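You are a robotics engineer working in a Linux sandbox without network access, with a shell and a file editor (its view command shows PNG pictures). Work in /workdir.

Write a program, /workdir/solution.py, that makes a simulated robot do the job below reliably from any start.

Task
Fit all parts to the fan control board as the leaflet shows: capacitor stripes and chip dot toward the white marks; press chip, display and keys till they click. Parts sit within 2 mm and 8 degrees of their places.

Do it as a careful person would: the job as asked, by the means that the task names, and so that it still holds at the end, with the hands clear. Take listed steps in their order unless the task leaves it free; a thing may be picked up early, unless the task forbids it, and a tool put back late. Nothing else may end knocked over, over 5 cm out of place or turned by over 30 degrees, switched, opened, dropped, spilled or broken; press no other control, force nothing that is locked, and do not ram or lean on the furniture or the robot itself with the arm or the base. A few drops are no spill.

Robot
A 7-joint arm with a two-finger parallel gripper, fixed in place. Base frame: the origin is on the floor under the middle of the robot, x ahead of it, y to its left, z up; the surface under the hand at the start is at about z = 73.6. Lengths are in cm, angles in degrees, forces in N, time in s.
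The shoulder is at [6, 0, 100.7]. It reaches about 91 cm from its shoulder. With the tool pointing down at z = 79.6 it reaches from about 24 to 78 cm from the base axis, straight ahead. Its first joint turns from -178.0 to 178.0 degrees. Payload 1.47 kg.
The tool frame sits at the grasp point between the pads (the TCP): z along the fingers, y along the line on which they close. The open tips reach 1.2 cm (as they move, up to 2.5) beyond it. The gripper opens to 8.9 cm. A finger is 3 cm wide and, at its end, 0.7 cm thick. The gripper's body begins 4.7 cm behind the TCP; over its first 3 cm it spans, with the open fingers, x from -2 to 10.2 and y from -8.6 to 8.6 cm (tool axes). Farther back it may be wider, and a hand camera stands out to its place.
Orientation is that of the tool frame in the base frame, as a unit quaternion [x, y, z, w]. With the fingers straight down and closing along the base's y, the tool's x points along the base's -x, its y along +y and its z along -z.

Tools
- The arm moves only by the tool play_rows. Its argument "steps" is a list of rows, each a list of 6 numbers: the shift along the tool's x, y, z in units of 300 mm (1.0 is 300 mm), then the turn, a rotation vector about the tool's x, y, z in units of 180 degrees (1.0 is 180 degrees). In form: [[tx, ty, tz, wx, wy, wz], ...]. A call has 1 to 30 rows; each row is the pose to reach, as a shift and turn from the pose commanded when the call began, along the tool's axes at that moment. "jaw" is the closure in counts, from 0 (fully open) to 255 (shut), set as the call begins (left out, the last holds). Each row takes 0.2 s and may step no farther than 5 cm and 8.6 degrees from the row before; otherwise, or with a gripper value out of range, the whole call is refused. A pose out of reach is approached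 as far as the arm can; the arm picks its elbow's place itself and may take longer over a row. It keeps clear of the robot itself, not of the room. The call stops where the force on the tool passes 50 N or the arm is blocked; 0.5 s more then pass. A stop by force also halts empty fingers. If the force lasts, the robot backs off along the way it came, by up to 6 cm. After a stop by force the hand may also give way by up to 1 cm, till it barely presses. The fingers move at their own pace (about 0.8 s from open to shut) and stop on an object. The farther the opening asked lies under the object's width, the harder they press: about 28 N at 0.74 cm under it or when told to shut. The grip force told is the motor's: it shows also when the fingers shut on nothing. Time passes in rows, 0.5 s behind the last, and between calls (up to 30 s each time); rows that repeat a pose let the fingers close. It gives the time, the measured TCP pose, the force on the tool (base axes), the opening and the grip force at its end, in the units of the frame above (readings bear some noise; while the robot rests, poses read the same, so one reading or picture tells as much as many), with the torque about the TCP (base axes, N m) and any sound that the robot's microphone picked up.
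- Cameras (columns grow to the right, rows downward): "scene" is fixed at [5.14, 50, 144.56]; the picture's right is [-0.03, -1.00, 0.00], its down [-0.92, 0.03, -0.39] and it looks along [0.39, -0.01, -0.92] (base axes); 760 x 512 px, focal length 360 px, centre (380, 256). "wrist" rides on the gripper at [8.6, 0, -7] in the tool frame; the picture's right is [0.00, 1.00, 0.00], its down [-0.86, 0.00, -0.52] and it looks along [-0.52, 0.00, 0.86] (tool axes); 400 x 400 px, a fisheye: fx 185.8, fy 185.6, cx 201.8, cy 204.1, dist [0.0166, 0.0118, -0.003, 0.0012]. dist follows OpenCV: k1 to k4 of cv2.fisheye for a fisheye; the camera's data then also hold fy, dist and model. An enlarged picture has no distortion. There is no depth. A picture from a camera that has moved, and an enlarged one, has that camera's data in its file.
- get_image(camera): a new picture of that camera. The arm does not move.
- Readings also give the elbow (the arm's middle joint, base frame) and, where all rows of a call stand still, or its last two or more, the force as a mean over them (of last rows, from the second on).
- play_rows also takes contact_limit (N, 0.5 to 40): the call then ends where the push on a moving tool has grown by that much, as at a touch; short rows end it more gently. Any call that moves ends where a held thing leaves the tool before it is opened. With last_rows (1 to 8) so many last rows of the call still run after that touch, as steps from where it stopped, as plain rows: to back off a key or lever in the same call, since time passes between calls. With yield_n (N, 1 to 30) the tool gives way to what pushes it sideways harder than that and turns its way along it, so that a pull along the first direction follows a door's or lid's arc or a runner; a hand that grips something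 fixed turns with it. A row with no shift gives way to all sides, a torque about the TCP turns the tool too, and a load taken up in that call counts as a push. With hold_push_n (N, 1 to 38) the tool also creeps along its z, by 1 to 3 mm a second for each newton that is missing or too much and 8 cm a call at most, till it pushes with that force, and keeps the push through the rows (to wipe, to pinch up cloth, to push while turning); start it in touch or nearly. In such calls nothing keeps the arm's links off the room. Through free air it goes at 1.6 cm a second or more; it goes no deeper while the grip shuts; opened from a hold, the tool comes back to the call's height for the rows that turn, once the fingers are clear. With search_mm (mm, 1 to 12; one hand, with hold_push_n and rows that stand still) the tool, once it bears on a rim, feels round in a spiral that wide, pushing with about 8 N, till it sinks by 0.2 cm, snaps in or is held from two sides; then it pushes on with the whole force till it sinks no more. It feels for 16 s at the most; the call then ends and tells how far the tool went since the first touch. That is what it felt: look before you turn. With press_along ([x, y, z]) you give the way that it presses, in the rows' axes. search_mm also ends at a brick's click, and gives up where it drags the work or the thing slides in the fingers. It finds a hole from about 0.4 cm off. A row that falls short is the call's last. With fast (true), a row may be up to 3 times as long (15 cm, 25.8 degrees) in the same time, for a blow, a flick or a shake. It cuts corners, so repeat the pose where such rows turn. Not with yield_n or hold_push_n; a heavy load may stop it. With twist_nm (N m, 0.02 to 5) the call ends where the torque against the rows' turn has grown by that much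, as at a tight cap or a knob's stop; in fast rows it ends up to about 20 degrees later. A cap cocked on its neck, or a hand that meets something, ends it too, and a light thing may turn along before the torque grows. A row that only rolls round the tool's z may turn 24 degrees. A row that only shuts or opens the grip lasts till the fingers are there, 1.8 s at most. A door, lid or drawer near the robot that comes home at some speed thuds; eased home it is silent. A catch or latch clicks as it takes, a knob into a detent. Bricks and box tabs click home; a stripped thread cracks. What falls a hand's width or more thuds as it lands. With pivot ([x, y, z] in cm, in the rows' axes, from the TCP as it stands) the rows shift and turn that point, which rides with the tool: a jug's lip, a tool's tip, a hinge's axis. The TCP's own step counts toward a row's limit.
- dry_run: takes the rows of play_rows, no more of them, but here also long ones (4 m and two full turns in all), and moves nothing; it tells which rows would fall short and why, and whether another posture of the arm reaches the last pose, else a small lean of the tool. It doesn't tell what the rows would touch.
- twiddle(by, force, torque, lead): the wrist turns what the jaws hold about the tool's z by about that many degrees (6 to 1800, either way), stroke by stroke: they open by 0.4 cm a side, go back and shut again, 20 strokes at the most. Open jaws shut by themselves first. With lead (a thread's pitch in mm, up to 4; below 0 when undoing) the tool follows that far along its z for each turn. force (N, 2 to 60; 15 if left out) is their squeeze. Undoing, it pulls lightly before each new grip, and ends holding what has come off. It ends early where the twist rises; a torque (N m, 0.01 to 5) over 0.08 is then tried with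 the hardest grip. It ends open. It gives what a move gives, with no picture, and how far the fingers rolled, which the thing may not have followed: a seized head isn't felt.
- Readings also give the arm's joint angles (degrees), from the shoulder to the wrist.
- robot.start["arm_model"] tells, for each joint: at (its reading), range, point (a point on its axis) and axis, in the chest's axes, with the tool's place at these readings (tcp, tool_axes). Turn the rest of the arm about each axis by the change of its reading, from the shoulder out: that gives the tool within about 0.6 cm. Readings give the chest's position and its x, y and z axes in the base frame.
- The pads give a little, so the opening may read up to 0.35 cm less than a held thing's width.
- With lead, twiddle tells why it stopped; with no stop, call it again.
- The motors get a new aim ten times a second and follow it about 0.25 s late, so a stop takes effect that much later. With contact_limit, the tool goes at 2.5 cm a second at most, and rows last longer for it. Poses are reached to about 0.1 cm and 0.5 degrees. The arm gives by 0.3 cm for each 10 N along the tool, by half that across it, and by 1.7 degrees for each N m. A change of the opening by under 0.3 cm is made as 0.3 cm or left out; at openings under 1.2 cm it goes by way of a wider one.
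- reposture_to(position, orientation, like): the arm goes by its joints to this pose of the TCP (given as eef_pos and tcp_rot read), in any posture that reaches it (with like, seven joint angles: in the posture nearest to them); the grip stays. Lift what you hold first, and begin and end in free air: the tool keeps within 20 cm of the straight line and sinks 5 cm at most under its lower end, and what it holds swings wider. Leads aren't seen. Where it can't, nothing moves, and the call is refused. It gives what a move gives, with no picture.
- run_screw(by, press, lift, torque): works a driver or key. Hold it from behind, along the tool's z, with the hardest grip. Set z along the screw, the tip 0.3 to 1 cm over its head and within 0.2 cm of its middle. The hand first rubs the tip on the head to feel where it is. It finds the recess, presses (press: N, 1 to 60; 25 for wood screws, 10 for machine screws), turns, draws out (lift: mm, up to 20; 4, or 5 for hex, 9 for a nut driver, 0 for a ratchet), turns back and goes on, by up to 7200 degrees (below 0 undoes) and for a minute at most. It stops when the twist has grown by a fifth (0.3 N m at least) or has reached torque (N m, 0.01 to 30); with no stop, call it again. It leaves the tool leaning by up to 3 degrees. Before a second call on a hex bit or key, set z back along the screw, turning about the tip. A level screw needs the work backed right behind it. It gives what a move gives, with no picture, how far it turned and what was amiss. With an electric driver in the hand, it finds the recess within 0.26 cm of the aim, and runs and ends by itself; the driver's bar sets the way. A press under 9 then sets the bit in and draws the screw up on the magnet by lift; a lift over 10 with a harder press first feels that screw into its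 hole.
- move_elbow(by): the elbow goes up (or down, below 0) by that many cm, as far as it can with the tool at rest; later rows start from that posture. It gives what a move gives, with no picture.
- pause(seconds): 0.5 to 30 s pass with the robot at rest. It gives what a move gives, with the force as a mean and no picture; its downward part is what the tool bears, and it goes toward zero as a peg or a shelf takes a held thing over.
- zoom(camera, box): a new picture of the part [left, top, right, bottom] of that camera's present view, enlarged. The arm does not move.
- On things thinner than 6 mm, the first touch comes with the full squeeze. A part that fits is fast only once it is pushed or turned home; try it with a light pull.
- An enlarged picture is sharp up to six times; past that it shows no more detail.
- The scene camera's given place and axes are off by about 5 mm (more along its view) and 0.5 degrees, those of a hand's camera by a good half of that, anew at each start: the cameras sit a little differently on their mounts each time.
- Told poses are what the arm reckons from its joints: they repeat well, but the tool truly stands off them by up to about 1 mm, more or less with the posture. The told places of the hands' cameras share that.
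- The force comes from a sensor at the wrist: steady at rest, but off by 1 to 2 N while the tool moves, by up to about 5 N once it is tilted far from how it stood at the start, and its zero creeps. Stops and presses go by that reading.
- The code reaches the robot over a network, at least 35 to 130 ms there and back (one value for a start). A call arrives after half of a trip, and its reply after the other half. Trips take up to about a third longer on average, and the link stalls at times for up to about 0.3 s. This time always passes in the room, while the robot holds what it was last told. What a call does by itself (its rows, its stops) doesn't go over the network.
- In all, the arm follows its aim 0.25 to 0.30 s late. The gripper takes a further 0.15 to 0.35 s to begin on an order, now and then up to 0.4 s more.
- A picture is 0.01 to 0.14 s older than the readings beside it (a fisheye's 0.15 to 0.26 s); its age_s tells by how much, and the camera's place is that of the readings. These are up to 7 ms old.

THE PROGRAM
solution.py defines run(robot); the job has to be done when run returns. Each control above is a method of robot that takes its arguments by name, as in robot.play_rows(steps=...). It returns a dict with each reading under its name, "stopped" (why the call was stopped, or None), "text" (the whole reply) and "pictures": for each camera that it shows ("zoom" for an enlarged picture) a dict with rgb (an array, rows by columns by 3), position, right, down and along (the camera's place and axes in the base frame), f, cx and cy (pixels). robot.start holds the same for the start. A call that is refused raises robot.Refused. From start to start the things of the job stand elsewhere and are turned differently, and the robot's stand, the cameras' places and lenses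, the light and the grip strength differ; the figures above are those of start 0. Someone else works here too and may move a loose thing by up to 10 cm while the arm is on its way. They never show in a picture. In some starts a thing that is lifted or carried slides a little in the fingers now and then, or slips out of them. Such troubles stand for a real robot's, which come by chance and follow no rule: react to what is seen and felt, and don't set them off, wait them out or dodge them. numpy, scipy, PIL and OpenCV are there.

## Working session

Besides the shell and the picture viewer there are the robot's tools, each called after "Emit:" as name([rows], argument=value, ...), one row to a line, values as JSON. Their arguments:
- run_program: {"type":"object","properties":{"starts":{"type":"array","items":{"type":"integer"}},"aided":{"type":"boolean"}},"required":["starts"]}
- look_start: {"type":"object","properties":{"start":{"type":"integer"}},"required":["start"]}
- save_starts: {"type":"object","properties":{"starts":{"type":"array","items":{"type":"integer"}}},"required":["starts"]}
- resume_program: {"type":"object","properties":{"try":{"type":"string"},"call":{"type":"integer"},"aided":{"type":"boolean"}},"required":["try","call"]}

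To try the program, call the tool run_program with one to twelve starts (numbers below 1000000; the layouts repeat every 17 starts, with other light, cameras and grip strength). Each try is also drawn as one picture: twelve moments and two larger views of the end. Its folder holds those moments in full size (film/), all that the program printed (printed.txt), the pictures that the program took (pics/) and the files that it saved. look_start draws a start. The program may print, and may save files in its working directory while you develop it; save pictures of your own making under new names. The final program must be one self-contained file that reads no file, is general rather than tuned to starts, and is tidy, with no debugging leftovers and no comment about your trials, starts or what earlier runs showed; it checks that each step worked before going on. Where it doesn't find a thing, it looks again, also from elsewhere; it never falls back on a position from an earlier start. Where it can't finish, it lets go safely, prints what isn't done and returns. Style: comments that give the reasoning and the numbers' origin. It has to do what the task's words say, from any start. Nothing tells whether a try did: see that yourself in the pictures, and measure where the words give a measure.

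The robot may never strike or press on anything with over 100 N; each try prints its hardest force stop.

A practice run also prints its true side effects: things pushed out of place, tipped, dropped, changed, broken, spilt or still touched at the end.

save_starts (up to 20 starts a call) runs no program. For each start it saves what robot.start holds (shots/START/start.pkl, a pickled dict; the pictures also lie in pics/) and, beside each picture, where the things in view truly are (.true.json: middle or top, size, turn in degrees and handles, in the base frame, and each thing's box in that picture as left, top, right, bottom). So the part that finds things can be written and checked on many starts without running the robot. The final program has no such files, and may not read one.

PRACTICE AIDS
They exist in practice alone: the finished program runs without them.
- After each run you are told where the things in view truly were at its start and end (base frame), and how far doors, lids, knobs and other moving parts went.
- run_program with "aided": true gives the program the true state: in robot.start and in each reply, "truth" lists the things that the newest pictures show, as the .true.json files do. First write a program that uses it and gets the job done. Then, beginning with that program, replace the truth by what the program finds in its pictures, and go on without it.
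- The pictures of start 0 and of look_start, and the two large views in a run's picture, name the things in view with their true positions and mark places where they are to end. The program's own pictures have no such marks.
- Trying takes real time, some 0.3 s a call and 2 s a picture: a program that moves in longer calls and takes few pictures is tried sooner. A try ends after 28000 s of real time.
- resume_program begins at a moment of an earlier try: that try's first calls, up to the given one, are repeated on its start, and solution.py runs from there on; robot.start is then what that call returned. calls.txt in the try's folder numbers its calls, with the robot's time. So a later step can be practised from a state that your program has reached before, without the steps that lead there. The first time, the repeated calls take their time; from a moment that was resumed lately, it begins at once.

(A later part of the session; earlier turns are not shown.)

```bash
cd /workdir && wc -l src/*.py && cat src/00_head.py src/10_geometry.py src/20_models.py
```

```text
    14 src/00_head.py
   145 src/10_geometry.py
   149 src/20_models.py
   140 src/22_parts.py
   114 src/25_hand.py
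   141 src/30_view.py
    73 src/40_fit.py
   197 src/45_identify.py
   167 src/50_arm.py
    42 src/55_eyes.py
   108 src/60_furniture.py
    81 src/62_board.py
   106 src/64_patches.py
    91 src/70_world.py
   267 src/80_lookout.py
   270 src/82_grips.py
   151 src/85_handler.py
   230 src/90_fitter.py
  2486 total
"""Fits all twenty parts to the fan control board, in the leaflet's order."""

from collections import Counter, namedtuple
from copy import copy
from functools import cached_property, lru_cache
from heapq import heappop, heappush
from itertools import product

import cv2
import numpy as np
from scipy import ndimage
from scipy.optimize import least_squares
from scipy.spatial import ConvexHull
from scipy.spatial.transform import Rotation


# ---------------------------------------------------------------------------
# Geometry. Lengths are cm, angles degrees, poses 4 x 4 matrices.
# ---------------------------------------------------------------------------

inv, norm = np.linalg.inv, np.linalg.norm
UP = np.array([0.0, 0.0, 1.0])


def rot(vector):
    return cv2.Rodrigues(np.radians(np.array(vector, float)))[0]


def turns(axis, angles):
    """Rotation matrices about the x, y or z axis (0, 1, 2), one for each angle."""
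    a = np.radians(angles)
    i, j = (axis + 1) % 3, (axis + 2) % 3
    R = np.zeros(np.shape(a) + (3, 3))
    R[..., axis, axis] = 1
    R[..., i, i] = R[..., j, j] = np.cos(a)
    R[..., j, i], R[..., i, j] = np.sin(a), -np.sin(a)
    return R


def wrap(angle):
    return (angle + 180) % 360 - 180


def rotvec(matrix):
    return Rotation.from_matrix(matrix[:3, :3]).as_rotvec(degrees=True)


def pose(place=(0, 0, 0), axes=np.eye(3)):
    T = np.eye(4)
    T[:3, :3], T[:3, 3] = axes[:3, :3], place
    return T


def spin(angle):
    return pose(axes=rot(UP * angle))


def raised(T, height):
    return pose(UP * height) @ T


def apply(T, points):
    return np.asarray(points, float) @ T[:3, :3].T + T[:3, 3]


def unit(v):
    return v / np.maximum(norm(v, axis=-1, keepdims=True), 1e-9)


def heading(v):
    return np.degrees(np.arctan2(v[1], v[0]))


def angle_between(a, b):
    return np.degrees(np.arccos(np.clip(unit(a) @ unit(b), -1, 1)))


def swing(a, b):
    """The shortest turn, as a rotation vector, that takes direction a to b."""
    return unit(np.cross(a, b)) * angle_between(a, b)


def ring(angles):
    a = np.radians(angles)
    return np.stack([np.cos(a), np.sin(a), np.zeros_like(a)], -1)


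def grid(*axes):
    return np.stack(np.meshgrid(*axes, indexing="ij"), -1).reshape(-1, len(axes))


def spaced(half, pitch):
    """Middles of equal cells, about one pitch long, that fill -half..half."""
    n = max(1, round(2 * half / pitch))
    return ((np.arange(n) + 0.5) / n * 2 - 1) * half


Solid = namedtuple("Solid", "centre half round colour")


def box(length, width, low, high, colour=None, x=0.0, y=0.0):
    return Solid(np.array([x, y, (low + high) / 2]),
                 np.array([length, width, high - low]) / 2, False, colour)


def drum(diameter, low, high, colour=None, x=0.0, y=0.0):
    return box(diameter, diameter, low, high, colour, x, y)._replace(round=True)


class Bodies:
    """Placed boxes and drums, for clearances and for lines of sight."""

    def __init__(self, placed):
        """placed: pairs of a pose and the solids that ride on it."""
        rows = [(inv(T @ pose(s.centre)), s) for T, solids in placed for s in solids]
        self.count = len(rows)
        self.frames = np.array([T[:3] for T, _ in rows], np.float32).reshape(-1, 3, 4)
        self.half = np.array([s.half for _, s in rows], np.float32).reshape(-1, 3, 1)
        self.round = np.array([s.round for _, s in rows], bool)

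    def local(self, points, some=slice(None)):
        """The points in each solid's frame: solids x 3 x points."""
        frames = self.frames[some]
        return frames[:, :, :3] @ np.asarray(points, np.float32).T + frames[:, :, 3:]

    def distances(self, points, some=slice(None)):
        """Signed distances: solids x points."""
        p, r = self.local(points, some), self.round[some]
        p[r, 0], p[r, 1] = np.hypot(p[r, 0], p[r, 1]), 0
        out = np.abs(p) - self.half[some]
        return np.sqrt((np.maximum(out, 0) ** 2).sum(1)) + np.minimum(out.max(1), 0)

    def distance(self, points, most=3.0):
        """Each point's distance from the nearest solid, as far as it matters."""
        flat = np.reshape(points, (-1, 3))
        middle = flat.mean(0)
        near = self.distances([middle])[:, 0] < norm(flat - middle, axis=1).max() + most
        return self.distances(flat, near).min(0, initial=most).reshape(np.shape(points)[:-1])

    def entries(self, eye, points, grow=0.0):
        """Where the lines from the eye (0) to the points (1) enter each solid."""
        start = self.local([eye])
        way = self.local(points) - start + 1e-7
        half = self.half + grow
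        a, b = (-half - start) / way, (half - start) / way
        enter, leave = np.minimum(a, b), np.maximum(a, b)
        r = self.round
        if r.any():
            s, w = start[r, :2], way[r, :2]
            speed = (w * w).sum(1, keepdims=True)
            nearest = -(s * w).sum(1, keepdims=True) / speed
            room = half[r, :1] ** 2 - ((s + nearest * w) ** 2).sum(1, keepdims=True)
            span = np.sign(room) * np.sqrt(np.abs(room) / speed)
            enter[r, :2], leave[r, :2] = nearest - span, nearest + span
        enter, leave = enter.max(1), leave.min(1)
        return np.where((enter < leave) & (enter > 0), enter, np.inf)

    def hide(self, eye, points, grow=0.0):
        return (self.entries(eye, points, grow) < 1).any(0)


# ---------------------------------------------------------------------------
# Shapes. A part's frame lies in the middle of the face that it sits on, z up, pins
# below; x runs along the board, toward the white marks, once the part is fitted.
# ---------------------------------------------------------------------------

PIN_LENGTH, PIN_RADIUS = 0.5, 0.045
BEVEL = 0.015  # edges are rounded, so they show this far inside


def surface(solid, pitch, rim=True):
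    """Points over a solid's faces; with rim, its edges and corners are among them."""
    def steps(half):
        if rim:
            return np.linspace(-half, half, int(np.ceil(2 * half / pitch)) + 1)
        return spaced(half, pitch)

    x, y, z = solid.half
    ends = grid(steps(x), steps(y), (-z, z))
    if solid.round:
        around = ring(spaced(180, min(np.degrees(pitch / x), 90))) * x
        faces = [ends[norm(ends[:, :2], axis=1) < 0.85 * x]] + [around + UP * h for h in steps(z)]
    else:
        faces = [ends, grid((-x, x), steps(y), steps(z)), grid(steps(x), (-y, y), steps(z))]
    return np.unique(np.vstack(faces).round(4), axis=0) + solid.centre


class Shape:
    """Boxes and drums with marks on them, and the edges that these show a camera."""

    def __init__(self, name, solids, pins=(), discs=(), lines=(), prints=(), stripe=0,
                 period=180, reversible=True, hull=None, pitch=0.13):
        """pins: x, y. discs: x, radius (on the top). lines: pairs of points.
        prints: points and their shades, for marks that tell which way round the part is.
        stripe: half angle of a stripe on the +x side.
        period: the turn about z after which the part fits again (0: any turn).
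        reversible: whether its outline is much the same upside down.
        hull: the solids that fingers meet, where these differ from those seen.
        pitch: the spacing of points along the edges.
        """
        self.name, self.solids, self.pitch = name, solids, pitch
        self.prints, self.stripe, self.period = prints, stripe, period
        self.pins = [drum(2 * PIN_RADIUS, -PIN_LENGTH, 0, None, x, y) for x, y in pins]
        self.hull = (hull or solids) + self.pins
        self.round, self.reversible = solids[0].round, reversible
        self.half = np.max([np.abs(s.centre[:2]) + s.half[:2] for s in solids], 0)
        self.height = max(s.centre[2] + s.half[2] for s in solids)
        self.foot = min(s.centre[2] - s.half[2] for s in self.hull)
        self.middle = UP * self.height / 2
        self.radius = np.hypot(self.half[0] if self.round else norm(self.half),
                               self.height / 2 - self.foot)
        self.bodies = Bodies([(pose(), solids)])
        edges = [self.real_edges(s) for s in solids] + [self.line(a, b) for a, b in lines]
        for x, radius in discs:
            out = ring(spaced(180, np.degrees(pitch / radius)))
            edges.append((out * radius + [x, 0, self.height], np.cross(UP, out)))
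        self.points, self.tangents = (np.vstack(e) for e in zip(*edges))

    def shell(self, pitch):
        return np.vstack([surface(solid, pitch) for solid in self.hull])

    def misfit(self, A, B):
        """The angle between two poses, leaving out turns that don't matter for this part."""
        if not self.period:
            return angle_between(A[:3, 2], B[:3, 2])
        return min(norm(rotvec(inv(A) @ B @ spin(roll))) for roll in range(0, 360, self.period))

    def line(self, a, b, pitch=None):
        a, b = np.array(a, float), np.array(b, float)
        steps = spaced(norm(b - a) / 2, pitch or self.pitch)[:, None]
        return (a + b) / 2 + steps * unit(b - a), np.ones_like(steps) * unit(b - a)

    def real_edges(self, solid):
        """Points and tangents on a solid's edges, save those buried or flush in its like."""
        rows = []
        if solid.round:
            out = ring(spaced(180, np.degrees(self.pitch / solid.half[0])))
            rows = [((n + side * UP) * solid.half, n, side * UP) for n in out for side in (-1, 1)]
        else:
            for k, s, t in product(range(3), (-1, 1), (-1, 1)):
                along, n, m = np.roll(np.eye(3), -k, 0) * [[1], [s], [t]]
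                rows += [((n + m) * solid.half + along * d, n, m)
                         for d in spaced(solid.half[k], self.pitch)]
        points, n, m = (np.array(column) for column in zip(*rows))
        points = points + solid.centre
        colours = np.array([str(s.colour) for s in self.solids])
        around = []
        for s, t in ((1, 1), (1, -1), (-1, 1)):
            d = self.bodies.distances(points + 0.01 * (s * n + t * m))
            around.append(np.where(d.min(0) < 0, colours[d.argmin(0)], ""))
        filled = (np.array(around) != "").sum(0)
        flush = (filled == 1) & (np.array(around) == str(solid.colour)).any(0)
        keep = (filled < 3) & ~flush
        points -= BEVEL * (n + m) * (filled == 0)[:, None]
        return points[keep], np.cross(n, m)[keep]

    def limbs(self, solid, eye, pitch=None, short=0.0):
        """The two lines along which a drum's side turns away from the eye."""
        toward = (eye - solid.centre)[:2]
        off = np.degrees(np.arccos(min(1.0, solid.half[0] / (norm(toward) + 1e-9))))
        sides = solid.centre + ring(heading(toward) + np.array([-off, off])) * solid.half[0]
        return [self.line(p - UP * (solid.half[2] - short), p + UP * solid.half[2], pitch)
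                for p in sides]

    def edges(self, X, eye):
        """Points and tangents (base frame) of the edges that the part shows at pose X."""
        eye = apply(inv(X), eye)
        edges = [(self.points, self.tangents)]
        edges += [e for pin in self.pins for e in self.limbs(pin, eye, 0.07, short=0.15)]
        edges += [e for s in self.solids if s.round for e in self.limbs(s, eye)]
        for p in ring(np.array([-1, 1]) * self.stripe) * self.half[0] if self.stripe else ():
            if angle_between(p, (eye - p) * [1, 1, 0]) < 70:
                edges.append(self.line(p + 0.3 * UP, p + (self.height - 0.1) * UP))
        points, tangents = (np.vstack(e) for e in zip(*edges))
        seen = ~self.bodies.hide(eye, points, -BEVEL - 0.008)
        return apply(X, points[seen]), tangents[seen] @ X[:3, :3].T

    def skin(self, X, eye):
        """Points (base frame) that fill the part's outline evenly, and the colour at each."""
        eye = apply(inv(X), eye)
        steps = spaced(self.radius, self.radius / 9)
        ends = self.middle + grid(steps, steps, [0]) @ rot(swing(UP, eye - self.middle)).T
        entries = self.bodies.entries(eye, ends, -0.04)
        hit = np.isfinite(entries.min(0))
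        points = eye + (ends - eye)[hit] * entries.min(0)[hit, None]
        colours = np.array([s.colour for s in self.solids], object)[entries.argmin(0)[hit]]
        if self.stripe:
            lid = (norm(points[:, :2], axis=1) < 0.73 * self.half[0]) & (points[:, 2] > 1)
            colours[lid | (np.abs(heading(points.T)) < self.stripe) & (points[:, 2] > 0.1)] = "silver"
        return apply(X, points), colours

    @cached_property
    def rests(self):
        """Poses in which the part stays on a level floor, each with the tilt that upsets it."""
        corners = []
        for s in self.hull:
            flat = ring(spaced(180, 15)) if s.round else grid((-1, 1), (-1, 1), [0])
            corners += [s.centre + (flat * (s.half[0] > PIN_RADIUS) + side * UP) * s.half
                        for side in (-1, 1)]
        corners = np.vstack(corners) - self.middle
        found = []
        for face in np.unique(ConvexHull(corners).equations.round(4), axis=0):
            R = rot(swing(face[:3] + [0, 1e-6, 0], -UP))
            foot = corners[np.abs(corners @ face[:3] + face[3]) < 0.002] @ R[:2].T
            upset = heading([-face[3], -ConvexHull(foot).equations[:, 2].max()])
            if upset > 6:
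                found.append((pose(-UP * face[3] - R @ self.middle, R), upset))
        return found
```

```bash
cd /workdir && cat src/22_parts.py src/25_hand.py
```

```text
# ---------------------------------------------------------------------------
# The kit. Sizes and places were measured in calibrated close-up pictures.
# ---------------------------------------------------------------------------

SLIMMER = 0.05  # a drum looks this much thinner than the fingers find it


def pair(spacing):
    return [(-spacing / 2, 0), (spacing / 2, 0)]


def lettering(z, *rows):
    """Light print on a top, in cells of 0.04 x 0.084 cm."""
    xs, ys = spaced(0.02 * len(rows[0]), 0.04), 0.03 - spaced(0.042 * len(rows), 0.084)
    shades = np.array([[" .+#".index(cell) for cell in row] for row in rows])
    return grid(xs, ys, [z]), shades.T.ravel()


def capacitor(name, diameter, height, spacing, colour):
    """A can with a silver top, a dark cross on that, and a light stripe."""
    radius, stripe = (diameter - SLIMMER) / 2, 35
    out = ring(spaced(180, 4))
    sleeve = np.vstack([out * radius * r + UP * height * h
                        for r, h in ((1, 0.3), (1, 0.8), (0.8, 1), (0.9, 1))])
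    top = np.vstack([out * radius * r + UP * height for r in (0.35, 0.5)])
    cross = -np.exp(-((np.abs(top[:, 0]) - np.abs(top[:, 1])) / 0.05) ** 2)
    return Shape(name, [drum(2 * radius, 0, height, colour)], pair(spacing),
                 discs=[(0, 0.73 * radius)], stripe=stripe, period=360, hull=[drum(diameter, 0, height)],
                 prints=[(sleeve, np.abs(heading(sleeve.T)) < stripe), (top, cross)])


def chip():
    ends = np.vstack([ring(spaced(180, 20)) * 0.15 + [x, 0, 0.5] for x in (-1.45, 1.45)])
    body = box(3.7, 1.42, 0, 0.5, "black")
    return Shape("chip", [body], discs=[(-1.45, 0.24)], prints=[(ends, ends[:, 0] < 0)],
                 period=360, reversible=False, hull=[body, box(3.4, 1.4, -0.4, 0)])


def display():
    frame = [[-1.2, -0.9, 0.8], [1.2, -0.9, 0.8], [1.2, 0.9, 0.8], [-1.2, 0.9, 0.8]]
    digits = [([s * x, -0.6, 0.8], [s * x, 0.6, 0.8]) for s in (-1, 1) for x in (0.8, 0.93)]
    body = box(2.5, 1.9, 0, 0.8, "white")
    return Shape("display", [body, box(2.4, 1.8, 0.76, 0.815, "glass")], period=360,
                 lines=[*zip(frame, np.roll(frame, 1, 0)), *digits],
                 reversible=False, hull=[body, box(2.2, 1.6, -0.4, 0)])


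def key(name, diameter, colour):
    """A cap that is plain but for the dark bore in its underside."""
    underside = np.vstack([ring(spaced(180, 20)) * radius for radius in (0.15, 0.47)])
    return Shape(name, [drum(diameter, 0, 1.1, colour)], period=0,
                 prints=[(underside, norm(underside, axis=1) > 0.3)])


CHIP, DISPLAY = chip(), display()
WHITE_KEY, RED_KEY = key("white key", 1.23, "white"), key("red key", 1.49, "red")
TERMINAL = Shape(
    "terminal strip",
    [box(2.4, 1.2, 0, 1.05, "green")]
    + [box(0.11, 1.2, 1.05, 1.5, "green", x=0.762 * k) for k in (-1.5, -0.5, 0.5, 1.5)]
    + [drum(0.55, 1.05, 1.32, "metal", x=0.762 * k) for k in (-1, 0, 1)],
    [(0.762 * k, 0) for k in (-1, 0, 1)], reversible=False, hull=[box(2.4, 1.2, 0, 1.5)])
BUZZER = Shape("buzzer", [drum(1.7 - SLIMMER, 0, 1.2, "black")], pair(0.76), discs=[(0, 0.15)],
               hull=[drum(1.7, 0, 1.2)])
RELAY = Shape(
    "relay", [box(1.9, 1.55, 0, 1.55, "blue")], [(-0.65, 0), (0.65, 0.5), (0.65, -0.5)],
    period=360, prints=[lettering(1.55, "   ... ....   .. ..    ..  ...     ..   ",
                                        "  .+#+.#++#. .#+.++  .+#+ +#.#+    ##.  ",
                                        "   .#+ ..#+   +#+#.    #+.#+ ++   +#++  ",
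                                        "   .#+ +#+    .##+     #+.#+ #+   ##+#. ",
                                        "   .+.+##+.    +#.     ++ +#+#.  .+. +. ")])
PURPLE = capacitor("purple capacitor", 1.25, 2.0, 0.52, "purple")
BROWN = capacitor("brown capacitor", 1.6, 2.6, 0.75, "brown")
CHOKE = Shape(
    "choke",
    [drum(1.46, 0, 0.3, "iron"), drum(1.4, 0.3, 1.6, "copper"), drum(1.46, 1.6, 1.9, "iron")],
    pair(0.75), hull=[drum(1.5, 0, 1.9)])
YELLOW = Shape("yellow capacitor", [box(2.6, 1.1, 0, 1.9, "yellow")], pair(2.25))
GREY = Shape("grey capacitor", [box(3.2, 1.4, 0, 2.4, "grey")], pair(2.75))
COOLER = Shape(
    "cooler",
    [box(2.3, 0.23, 0, 2.5, "metal")]
    + [box(0.11, 1.6, 0, 2.5, "metal", x=0.365 * k) for k in range(-3, 4)],
    pair(1.8), hull=[box(2.3, 1.6, 0, 2.5)])
TRANSFORMER = Shape(
    "transformer",
    [box(3.0, 2.6, 0, 0.45, "black"), box(3.2, 1.2, 0.45, 2.8, "iron"),
     box(2.0, 2.55, 0.45, 2.3, "yellow")],
    [(-1.0, -0.9), (1.0, -0.9), (-0.5, 0.9), (0.5, 0.9)], period=360, reversible=False,
    prints=[lettering(2.8, "    .++.  .++.  .++.   .+  +.        .+. .+++.   .+. .+.   ",
                           "   .+ .#..+ .#..#  #.  .#..#.   .   .+#+.+#.+#+  .#+ +#.   ",
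                           "     .+.   .+. +#  #+   #++#    .     #+   .++    .#.++    ",
                           "    ++.   ++.  +#  #+   +##+          #+  .#+      ###.    ",
                           "   .##++ .##++  +##+    .##.   .+.    ++ .##++.    +#+     ")])
PARTS = [DISPLAY, CHIP, WHITE_KEY, RED_KEY, TERMINAL, BUZZER, RELAY, PURPLE, BROWN, CHOKE,
         YELLOW, GREY, COOLER, TRANSFORMER]
CLICKING = (DISPLAY, CHIP, WHITE_KEY, RED_KEY)

# The leaflet's steps 2 to 10: each part with its seat in the board's frame. That frame lies
# in the middle of the board's top, x toward the keys, y toward the transformer's row.
STEPS = [
    [(DISPLAY, (-10.3, -3.6, 0.58)), (CHIP, (-5.4, -3.6, 0.5))],
    [(WHITE_KEY, (x, -3.6, 0.4)) for x in (5.1, 7.8, 10.5)] + [(RED_KEY, (2.2, -3.6, 0.4))],
    [(TERMINAL, (-10.3, 3.6, 0)), (BUZZER, (-1.2, -3.6, 0))],
    [(RELAY, (x, 0, 0)) for x in (-10.3, -6.8, -3.3)],
    [(PURPLE, (x, 0, 0)) for x in (7.1, 10.2)],
    [(BROWN, (x, -0.2, 0)) for x in (0.3, 3.8)],
    [(CHOKE, (-2.7, 3.6, 0)), (YELLOW, (-6.3, 3.6, 0))],
    [(GREY, (10.2, 3.6, 0)), (COOLER, (5.8, 3.6, 0))],
    [(TRANSFORMER, (1.3, 3.6, 0))],
]
SEATS = [entry for step in STEPS for entry in step]
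HOLES = np.array([seat + pin.centre * [1, 1, 0] for shape, seat in SEATS for pin in shape.pins])
WHITE_MARKS = np.array([np.add(seat, [0.45, side * 0.5, 0]) for shape, seat in SEATS
                        if shape.stripe for side in (-1, 1)])

BOARD_HEIGHT = 3.2
BOARD = Shape(
    "board",
    [box(25, 11, -0.2, 0, "board"), box(28.4, 13.2, -BOARD_HEIGHT, -2.75, "metal")]
    + [box(1.45, 11.9, -2.75, 0.14, "black", x=x) for x in (-13.22, 13.22)]
    + [drum(0.95, 0.14, 0.5, "metal", x, y) for x in (-13.27, 13.27) for y in (-4.5, 4.5)]
    + [box(2.6, 2, 0, 0.45, "black", -10.3, -3.6), box(3.9, 2, 0, 0.45, "black", -5.4, -3.6)]
    + [solid for x in (2.2, 5.1, 7.8, 10.5) for solid in
       (box(1.2, 1.2, 0, 0.37, "metal", x, -3.6), drum(0.45, 0.37, 0.75, "yellow", x, -3.6))],
    pitch=0.6)
BOARD.hull.append(box(23, 0.3, 0, 0.22, y=-1.9))  # the row of small resistors
PAD = Shape("pad", [box(16.45, 22, 0.4, 1.4, "foam"), box(17.2, 22.8, 0, 0.4, "black")], pitch=0.6)
# The leaflet's frame lies in its face, at the middle of its foot; it leans 30 degrees back.
LEAFLET = Shape("leaflet", [box(42.2, 30, -0.1, 0, "white", y=15)], pitch=0.9,
                lines=[([x, 0.8, 0], [x, 27.2, 0]) for x in (-10.1, 0, 10.1)]
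                + [([-20, y, 0], [20, y, 0]) for y in (0.8, 9.6, 18.4, 27.2)],
                hull=[box(42.6, 30.6, -1.0, 0.1, y=15)])
LEAFLET_STAND = [box(43, 20.5, 0, 0.4, y=10), box(30, 10, 0, 14, y=14)]
LEAFLET_STANCE = pose(UP * 0.3, rot([60, 0, 0]))
TABLE = Shape("table", [box(144, 79, -3, 0, "wood")], pitch=1.5)
# The table stands in a corner of the room.
WALLS = [box(10, 300, -50, 150, x=76), box(300, 10, -50, 150, y=43.5)]


# ---------------------------------------------------------------------------
# The robot's own body
# ---------------------------------------------------------------------------

# From the robot's arm model, with all joints at zero.
SHOULDER = np.array([6.0, 0.0, 100.7])
UPPER_ARM, FOREARM, WRIST = np.array([[5.25, 0, 29.3], [-7.75, 0, 34.25], [-7.6, 0, 24.65]])
LOWEST, HIGHEST = np.array([[-175, -116, -175, -3, -175, -95, -175],
                            [175, 118, 175, 181, 175, 178, 175]])
# The robot's column, and the scene camera's mast behind it, which the elbow cannot pass.
MAST = np.array([-9.0, 19.0])
STAND = pose(), [drum(14, 55, 109, None, *SHOULDER[:2]), drum(8, 55, 150, None, *MAST)]
# The wrist camera in the tool frame, as its pictures tell it.
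MOUNT = pose([8.61, -0.02, -7.02], rot([0, -31.13, 0]) @ rot(UP * 90))
FULL_WIDTH = 8.87
FINGER_WIDTH, FINGER_END = 3.0, 0.7
PAD_SETBACK = 0.1  # the rubber ends this far short of the tip


def tip_reach(width):
    """How far the tips stand past the TCP; measured by touching the table."""
    return np.interp(width, [0, 1.2, 2.4, 3.4, 4.4, FULL_WIDTH], [2.44, 2.52, 2.54, 2.5, 2.41, 1.2])


def hand_solids(width):
    """Finger ends, the rest of the gripper and the camera; measured in side views."""
    tip = tip_reach(width)
    knuckle = np.interp(width, [0, 3, FULL_WIDTH], [5.8, 6.4, 8.6]) - width / 2

    def both(thickness, low, high, length=FINGER_WIDTH):
        return [box(length, thickness, low, high, y=s * (width + thickness) / 2) for s in (-1, 1)]

    ends = both(FINGER_END, tip - 1.7, tip) + both(1.15, tip - 3.6, tip - 1.7)
    gripper = (both(2.4, tip - 5.2, tip - 3.6) + both(3.6, tip - 7, tip - 5.2)
               + both(knuckle, -9, tip - 7, 3.6)
               + [box(4, 9.6, -8, -4.7), box(7.4, 9.6, -15, -8), box(3, 3.3, -12.7, -8.7, x=-4)])
    camera = [box(2.6, 2.6, -9.4, -6.4, x=9.1), box(6, 1.6, -14, -8.6, x=6.5)]
    return ends, gripper, camera


@lru_cache(maxsize=None)
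def hand_points(width):
    """Points over the finger ends and over all else, finely enough to catch a part's corner."""
    ends, gripper, camera = hand_solids(width)
    return (np.vstack([surface(s, p) for s, p in zip(ends, (0.35, 0.35, 0.6, 0.6))]),
            np.vstack([surface(s, 1.5) for s in gripper + camera]))


def forward(joints):
    """The tool's pose, and centres and radii of balls that enclose the arm's links."""
    q = joints
    upper = turns(2, q[0]) @ turns(1, q[1]) @ turns(2, q[2])
    fore = upper @ turns(1, q[3])
    last = fore @ turns(2, q[4]) @ turns(1, q[5])
    elbow = SHOULDER + upper @ UPPER_ARM
    wrist = elbow + fore @ FOREARM
    tool = pose(wrist + last @ WRIST, last @ turns(2, q[6] + 180))
    balls = np.vstack([elbow, wrist - np.outer([0, 7, 14, 21, 28], fore[:, 2]),
                       apply(tool, np.outer([-17, -21, -25], UP))])
    return tool, balls, np.array([7, 6.5, 5.5, 5.5, 5.5, 5.5, 5.5, 4.8, 4.8])


def postures(tool, rolls):
    """The arm's postures for a tool pose, two for each angle of the last joint, and their strain.

    The last joint's angle places the wrist, its distance from the shoulder gives the
    elbow's angle, and the other joints follow in closed form.
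    """
    def pitch(v):
        return np.degrees(np.arctan2(v[..., 0], v[..., 2]))

    q7 = np.repeat(rolls, 2)
    last = tool[:3, :3] @ turns(2, -q7 - 180)
    back = (SHOULDER - tool[:3, 3]) @ last + WRIST
    a, b = norm(UPPER_ARM), norm(FOREARM)
    bend = np.degrees(np.arccos(np.clip(((back ** 2).sum(1) - a * a - b * b) / (2 * a * b), -1, 1)))
    q4 = bend + pitch(UPPER_ARM) - pitch(FOREARM)
    plain = -FOREARM - UPPER_ARM @ turns(1, q4)
    sine = -back[:, 1] / plain[:, 0]
    q5 = np.degrees(np.arcsin(np.clip(sine, -1, 1)))
    q5[1::2] = 180 - q5[1::2]
    plain[:, 0] *= np.cos(np.radians(q5))
    q6 = pitch(plain) - pitch(back)
    upper = last @ turns(1, -q6) @ turns(2, -q5) @ turns(1, -q4)
    sign = -np.sign(upper[:, 2, 0])
    q = wrap(np.c_[heading(upper[:, :, 2].T * sign), sign * angle_between(upper[:, :, 2], UP),
                   heading([-upper[:, 2, 0] * sign, upper[:, 2, 1] * sign]), q4, q5, q6, q7])
    room = np.minimum(q - LOWEST, HIGHEST - q).min(1)
    # Least strain: the elbow straight above, the wrist not flipped, no joint near its stop.
    strain = (2 * np.abs(upper[:, 2, 1]) + np.abs(q[:, 2]) / 200 + (q[:, 4] / 170) ** 4
              + np.exp(-room / 8) + np.exp(-bend / 12))
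    able = (np.abs(sine) < 1) & (bend > 12) & (room > 3) & (upper[:, 2, 2] > -0.2)
    able &= norm((SHOULDER + upper @ UPPER_ARM)[:, :2] - MAST, axis=1) > 12.6
    return q, np.where(able & (np.abs(upper[:, 2, 1]) < 0.6), strain, np.inf)


def best_posture(tool, fine=False):
    q, strain = postures(tool, np.arange(-171.0, 172, 2))
    if fine:
        q, strain = postures(tool, q[strain.argmin(), 6] + np.linspace(-2, 2, 81))
    return q[strain.argmin()], strain.min()


def body_gap(bodies, tool, width, joints):
    """The least distance of the gripper (less its finger ends), camera and arm from the bodies."""
    _, balls, radii = forward(joints)
    return min(bodies.distance(apply(tool, hand_points(round(width, 1))[1])).min(),
               (bodies.distance(balls, 10.0) - radii).min() + 0.5)


def finger_gap(bodies, tool, width):
    return bodies.distance(apply(tool, hand_points(round(width, 1))[0])).min()
```

```bash
cd /workdir && cat src/50_arm.py src/55_eyes.py src/70_world.py
```

```text
# ---------------------------------------------------------------------------
# Moving
# ---------------------------------------------------------------------------

GIVE = np.array([0.015, 0.015, 0.04])  # cm for each newton: the arm's, and downward the pads' too


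class Trouble(Exception):
    """A step did not work; whoever catches this looks again and tries anew."""


def leaning(azimuth, lean=0.0, twist=0.0):
    """Tool axes that point down and outward by the lean; untwisted, the camera is outermost."""
    return turns(2, azimuth) @ turns(1, -lean) @ turns(2, twist) @ turns(0, 180)


def azimuth_of(point):
    return heading(point - SHOULDER)


class Arm:
    """The robot's controls and its newest readings."""

    def __init__(self, robot):
        self.robot = robot
        self.load = np.zeros((0, 3))  # points over the held part, in the tool frame
        self.clicked = False
        self.note(robot.start)
        self.zero = self.force  # the force read while nothing was touched
        self.given = 0 * UP     # how far a push has given way to the side

    def note(self, reply):
        """Keep a reply's readings; tells whether its call ran to the end."""
        self.tool = pose(reply["eef_pos"], Rotation.from_quat(reply["tcp_rot"]).as_matrix())
        self.joints, self.width = np.array(reply["joint angles"]), reply["width"]
        self.grip_force = reply["grip_force"]
        self.force = np.array(reply.get("mean force", reply["wrist_force"]))
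        self.stopped = reply.get("stopped")
        self.clicked |= "snap" in str(reply.get("heard"))
        self.settled = False
        return not self.stopped

    def settle(self):
        """A picture lags the readings by 0.2 s, and the arm still creeps 0.1 cm after a move."""
        if not self.settled:
            self.note(self.robot.pause(seconds=0.7))
            self.settled = True

    @property
    def tip(self):
        return apply(self.tool, UP * tip_reach(self.width))

    def shift(self, way=0 * UP, turn=0 * UP, pace=2.5, rest=2, width=None, **options):
        """A straight move in base axes, at pace cm a row; rest rows let the arm settle."""
        count = min(int(max(norm(way) / pace, norm(turn) / 5)) + 1, 30 - rest)
        shares = np.arange(1, count + 1) / count
        if "contact_limit" not in options:
            shares = np.sin(shares * np.pi / 2)
        if width is not None:
            options["jaw"] = int(np.clip(round(255 * (1 - width / FULL_WIDTH)), 0, 255))
        row = np.r_[way @ self.tool[:3, :3] / 30, turn @ self.tool[:3, :3] / 180]
        steps = np.outer(np.r_[shares, np.ones(rest)], row).tolist()
        return self.note(self.robot.play_rows(steps=steps, **options))

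    def move(self, goal, **options):
        return self.shift(goal[:3, 3] - self.tool[:3, 3], rotvec(goal @ inv(self.tool)), **options)

    def set_width(self, width):
        self.shift(width=width, rest=1)

    def touch(self, way, force=3.0):
        """Creep along the way; tells whether something was met. A stop acts 0.25 s late, which
        at 0.5 cm/s adds 4 N."""
        return not self.shift(way, pace=0.1, contact_limit=force)

    @property
    def bearing(self):
        return (self.force - self.zero)[2]

    def push(self, force, done):
        """Bears down in steps, up to a force. Left alone the arm would also push sideways, with
        some 40 % of that, which shifts the board; so it gives way to the side."""
        for _ in range(10):
            if self.bearing > force or done():
                break
            way = GIVE * [*(self.force - self.zero)[:2], -min(9, force + 3 - self.bearing)]
            self.given = self.given + way * [1, 1, 0]
            self.shift(way, pace=0.2)

    def ease(self, lift=0.0):
        """Takes the push off by the way it came, and rises."""
        self.shift(UP * (GIVE[2] * self.bearing + lift) - self.given)
        self.given = 0 * UP

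    def gap(self, bodies, joints):
        tool = forward(joints)[0]
        load = bodies.distance(apply(tool, self.load)).min() if len(self.load) else np.inf
        return min(body_gap(bodies, tool, self.width, joints),
                   finger_gap(bodies, tool, self.width), load)

    def route(self, goal, bodies, refused):
        """Postures to pass through so that turning the joints evenly keeps clear of the bodies.

        refused: pairs of postures between which the robot found no way.
        """
        first, (last, strain) = self.joints, best_posture(goal, fine=True)
        if np.isinf(strain):
            raise Trouble("the arm does not reach there")
        needed = min(2.0, 0.7 * self.gap(bodies, first) - 0.1, 0.7 * self.gap(bodies, last) - 0.1)
        stops = [first, last]
        for tool, joints in ((self.tool, first), (goal, last)):
            inward = -ring(azimuth_of(tool[:3, 3]))
            for way in (6 * UP, 12 * UP + 6 * inward):
                posture, strain = best_posture(pose(way) @ tool)
                stops += [posture] * bool(np.isfinite(strain))
            # Drawn in, 30 cm over the table, the hand is free to turn any way.
            stops += [np.array([joints[0], -20, 0, 120, 0, 80, q[6]]) for q in (first, last)]
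        queue, reached = [(0.0, [0])], set()
        while queue:
            cost, path = heappop(queue)
            if path[-1] in reached:
                continue
            if len(path) > 1:
                a, b = stops[path[-2]], stops[path[-1]]
                between = np.linspace(a, b, int(np.abs(b - a).max() / 2.5) + 3)[1:]
                if (any(np.abs(leg - [a, b]).max() < 3 for leg in refused)
                        or any(self.gap(bodies, q) < needed for q in between)):
                    continue
            if path[-1] == 1:
                return [stops[k] for k in path[1:]]
            reached.add(path[-1])
            for k, stop in enumerate(stops):
                heappush(queue, (cost + 100 + norm(stop - stops[path[-1]]), path + [k]))
        raise Trouble("no free way leads there")

    def turn_joints(self, joints):
        """Wide swings are halved. The robot goes straight by its joints only if the tool keeps
        near the straight line (20 cm, and 5 cm under it), and refuses to swing a load far."""
        goal = forward(joints)[0]
        ends = np.array([self.tool[:3, 3], goal[:3, 3]])
        way = np.array([forward(q)[0][:3, 3] for q in np.linspace(self.joints, joints, 9)])
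        if (norm(way - np.linspace(*ends, 9), axis=1).max() < 17
                and way[:, 2].min() > ends[:, 2].min() - 4):
            try:
                if self.note(self.robot.reposture_to(
                        position=goal[:3, 3].tolist(), like=joints.tolist(),
                        orientation=Rotation.from_matrix(goal[:3, :3]).as_quat().tolist())):
                    return
                raise Trouble(f"stopped on the way ({self.stopped})")
            except self.robot.Refused:
                if np.abs(joints - self.joints).max() < 20:
                    raise
        self.turn_joints((self.joints + joints) / 2)
        self.turn_joints(joints)

    def travel(self, goal, bodies):
        refused = []
        while len(refused) < 8:
            try:
                for joints in self.route(goal, bodies, refused):
                    self.turn_joints(joints)
                return
            except self.robot.Refused:
                refused.append(np.array([self.joints, joints]))
        raise Trouble("the robot finds no way there")


class Eyes:
    """The wrist camera, with its mounting error and colour cast taken out once known."""

    SHARPEST = 33  # half the side of the box that is enlarged six times

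    def __init__(self, arm):
        self.arm = arm
        self.lens = arm.robot.get_image(camera="wrist")["pictures"]["wrist"]
        self.error, self.gains = pose(), np.ones(3, np.float32)

    def zoom(self, corners):
        self.arm.settle()
        corners = np.clip(np.round(corners), 0, 400).astype(int).tolist()
        picture = self.arm.robot.zoom(camera="wrist", box=corners)["pictures"]["zoom"]
        ends, gripper, _ = hand_solids(self.arm.width)
        return View(picture["rgb"] * self.gains, picture, camera_pose(picture) @ self.error,
                    Bodies([(self.arm.tool, ends + gripper)]))

    def frames(self, tool, point):
        """Whether the camera has the point well inside its picture, above the finger tips."""
        u, v = to_pixels(self.lens, apply(inv(tool @ MOUNT), point)) - 200
        return v < 0 and np.hypot(u, v) < 155

    def look(self, point, half):
        """An enlarged view that reaches at least half (cm) to each side of a point."""
        p = apply(inv(self.arm.tool @ MOUNT @ self.error), point)
        reach = max(self.SHARPEST, self.lens["f"] * np.arctan(half / norm(p)))
        centre = np.clip(to_pixels(self.lens, p), 10, 390)
        return self.zoom(np.r_[centre - reach, centre + reach])

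    def vantage(self, eye, point, bodies, twists=(0, 45, -45, 90, -90, 140, -140)):
        """A free tool pose that puts the camera at the eye with the point in view, or None."""
        for twist, lean in product(twists, (0, 15, 30, 45)):
            axes = leaning(azimuth_of(point), lean, twist)
            tool = pose(eye - axes @ MOUNT[:3, 3], axes)
            if self.frames(tool, point):
                joints, strain = best_posture(tool)
                if strain < 1.5 and self.arm.gap(bodies, joints) > 2.0:
                    return tool
        return None


# ---------------------------------------------------------------------------
# What is known of the table
# ---------------------------------------------------------------------------

class Thing:
    """A loose part. score: how well the pictures bore it out."""

    def __init__(self, score, shape, X):
        self.score, self.shape, self.pose = score, shape, X

    @property
    def roll_known(self):
        """Only their pins tell how the buzzer and the choke are turned."""
        return self.shape not in (BUZZER, CHOKE) or self.pose[2, 2] < 0.95

    @property
    def centre(self):
        return apply(self.pose, self.shape.middle)


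class Patch:
    """Ground on which something may lie. cells: points over it. strength: its contrast."""

    def __init__(self, cells, strength=0.0):
        self.cells, self.strength = cells, strength
        self.centre = cells.mean(0) + 0.8 * UP
        self.radius = norm((cells - self.centre)[:, :2], axis=1).max() + 0.2

    def apart_from(self, things):
        """What the things leave unexplained, if a part could lie there: no patch or one."""
        bodies = Bodies([(thing.pose, thing.shape.hull) for thing in things])
        cells = self.cells[bodies.distance(self.cells + 0.55 * UP) > 0.6]
        return [Patch(cells, self.strength)] if len(cells) * CELL ** 2 > 0.6 else []


class World:
    def __init__(self, pads, board, leaflet, table):
        self.pads, self.board, self.leaflet, self.table = pads, board, leaflet, table
        self.clutter = []  # drums on the table over whatever else lies there
        self.patches = []  # not yet looked at closely, likeliest first
        self.things = []
        self.fitted = {}   # for a seat's place: its part's shape and pose in the board's frame

    def set_height(self, height):
        for X, above in ((self.table, 0), (self.pads[0], 0), (self.pads[1], 0),
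                         (self.board, BOARD_HEIGHT), (self.leaflet, LEAFLET_STANCE[2, 3])):
            X[2, 3] = height + above

    def grounds(self):
        """What parts may lie on."""
        return [(self.table, TABLE.hull), (self.board, BOARD.hull), *((X, PAD.hull) for X in self.pads)]

    def furniture(self, clutter=True):
        return (self.grounds() + [STAND, (self.leaflet, LEAFLET.hull),
                                  (self.leaflet @ inv(LEAFLET_STANCE), LEAFLET_STAND),
                                  (self.table, WALLS + self.clutter * clutter)]
                + [(self.board @ X, shape.hull) for shape, X in self.fitted.values()])

    def bodies(self, but=None):
        return Bodies(self.furniture() + self.loose(but))

    def loose(self, but=None):
        return [(thing.pose, thing.shape.hull) for thing in self.things if thing is not but]

    def on_board(self, thing):
        return thing.centre[2] > self.board[2, 3]

    def open_seats(self):
        return [(shape, place) for shape, place in SEATS if place not in self.fitted]

    def missing(self):
        """How many parts are neither fitted nor found for sure."""
        return sum((Counter(shape for shape, _ in self.open_seats())
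                    - Counter(thing.shape for thing in self.things if thing.score > SURE)).values())

    def patch_around(self, point, radius):
        cells = point + grid(spaced(radius, CELL), spaced(radius, CELL), [0])
        cells = cells[norm(cells - point, axis=1) < radius]
        return Patch(np.c_[cells[:, :2], self.floor(cells)])

    def floor(self, points):
        """Heights of the ground under the points."""
        points = np.reshape(points, (-1, 3))
        heights = np.full(len(points), self.table[2, 3])
        for X, solids in self.grounds()[1:]:
            top = solids[0]
            over = (np.abs(apply(inv(X), points)[:, :2]) < top.half[:2]).all(1)
            heights[over] = X[2, 3] + top.centre[2] + top.half[2]
        return heights
```

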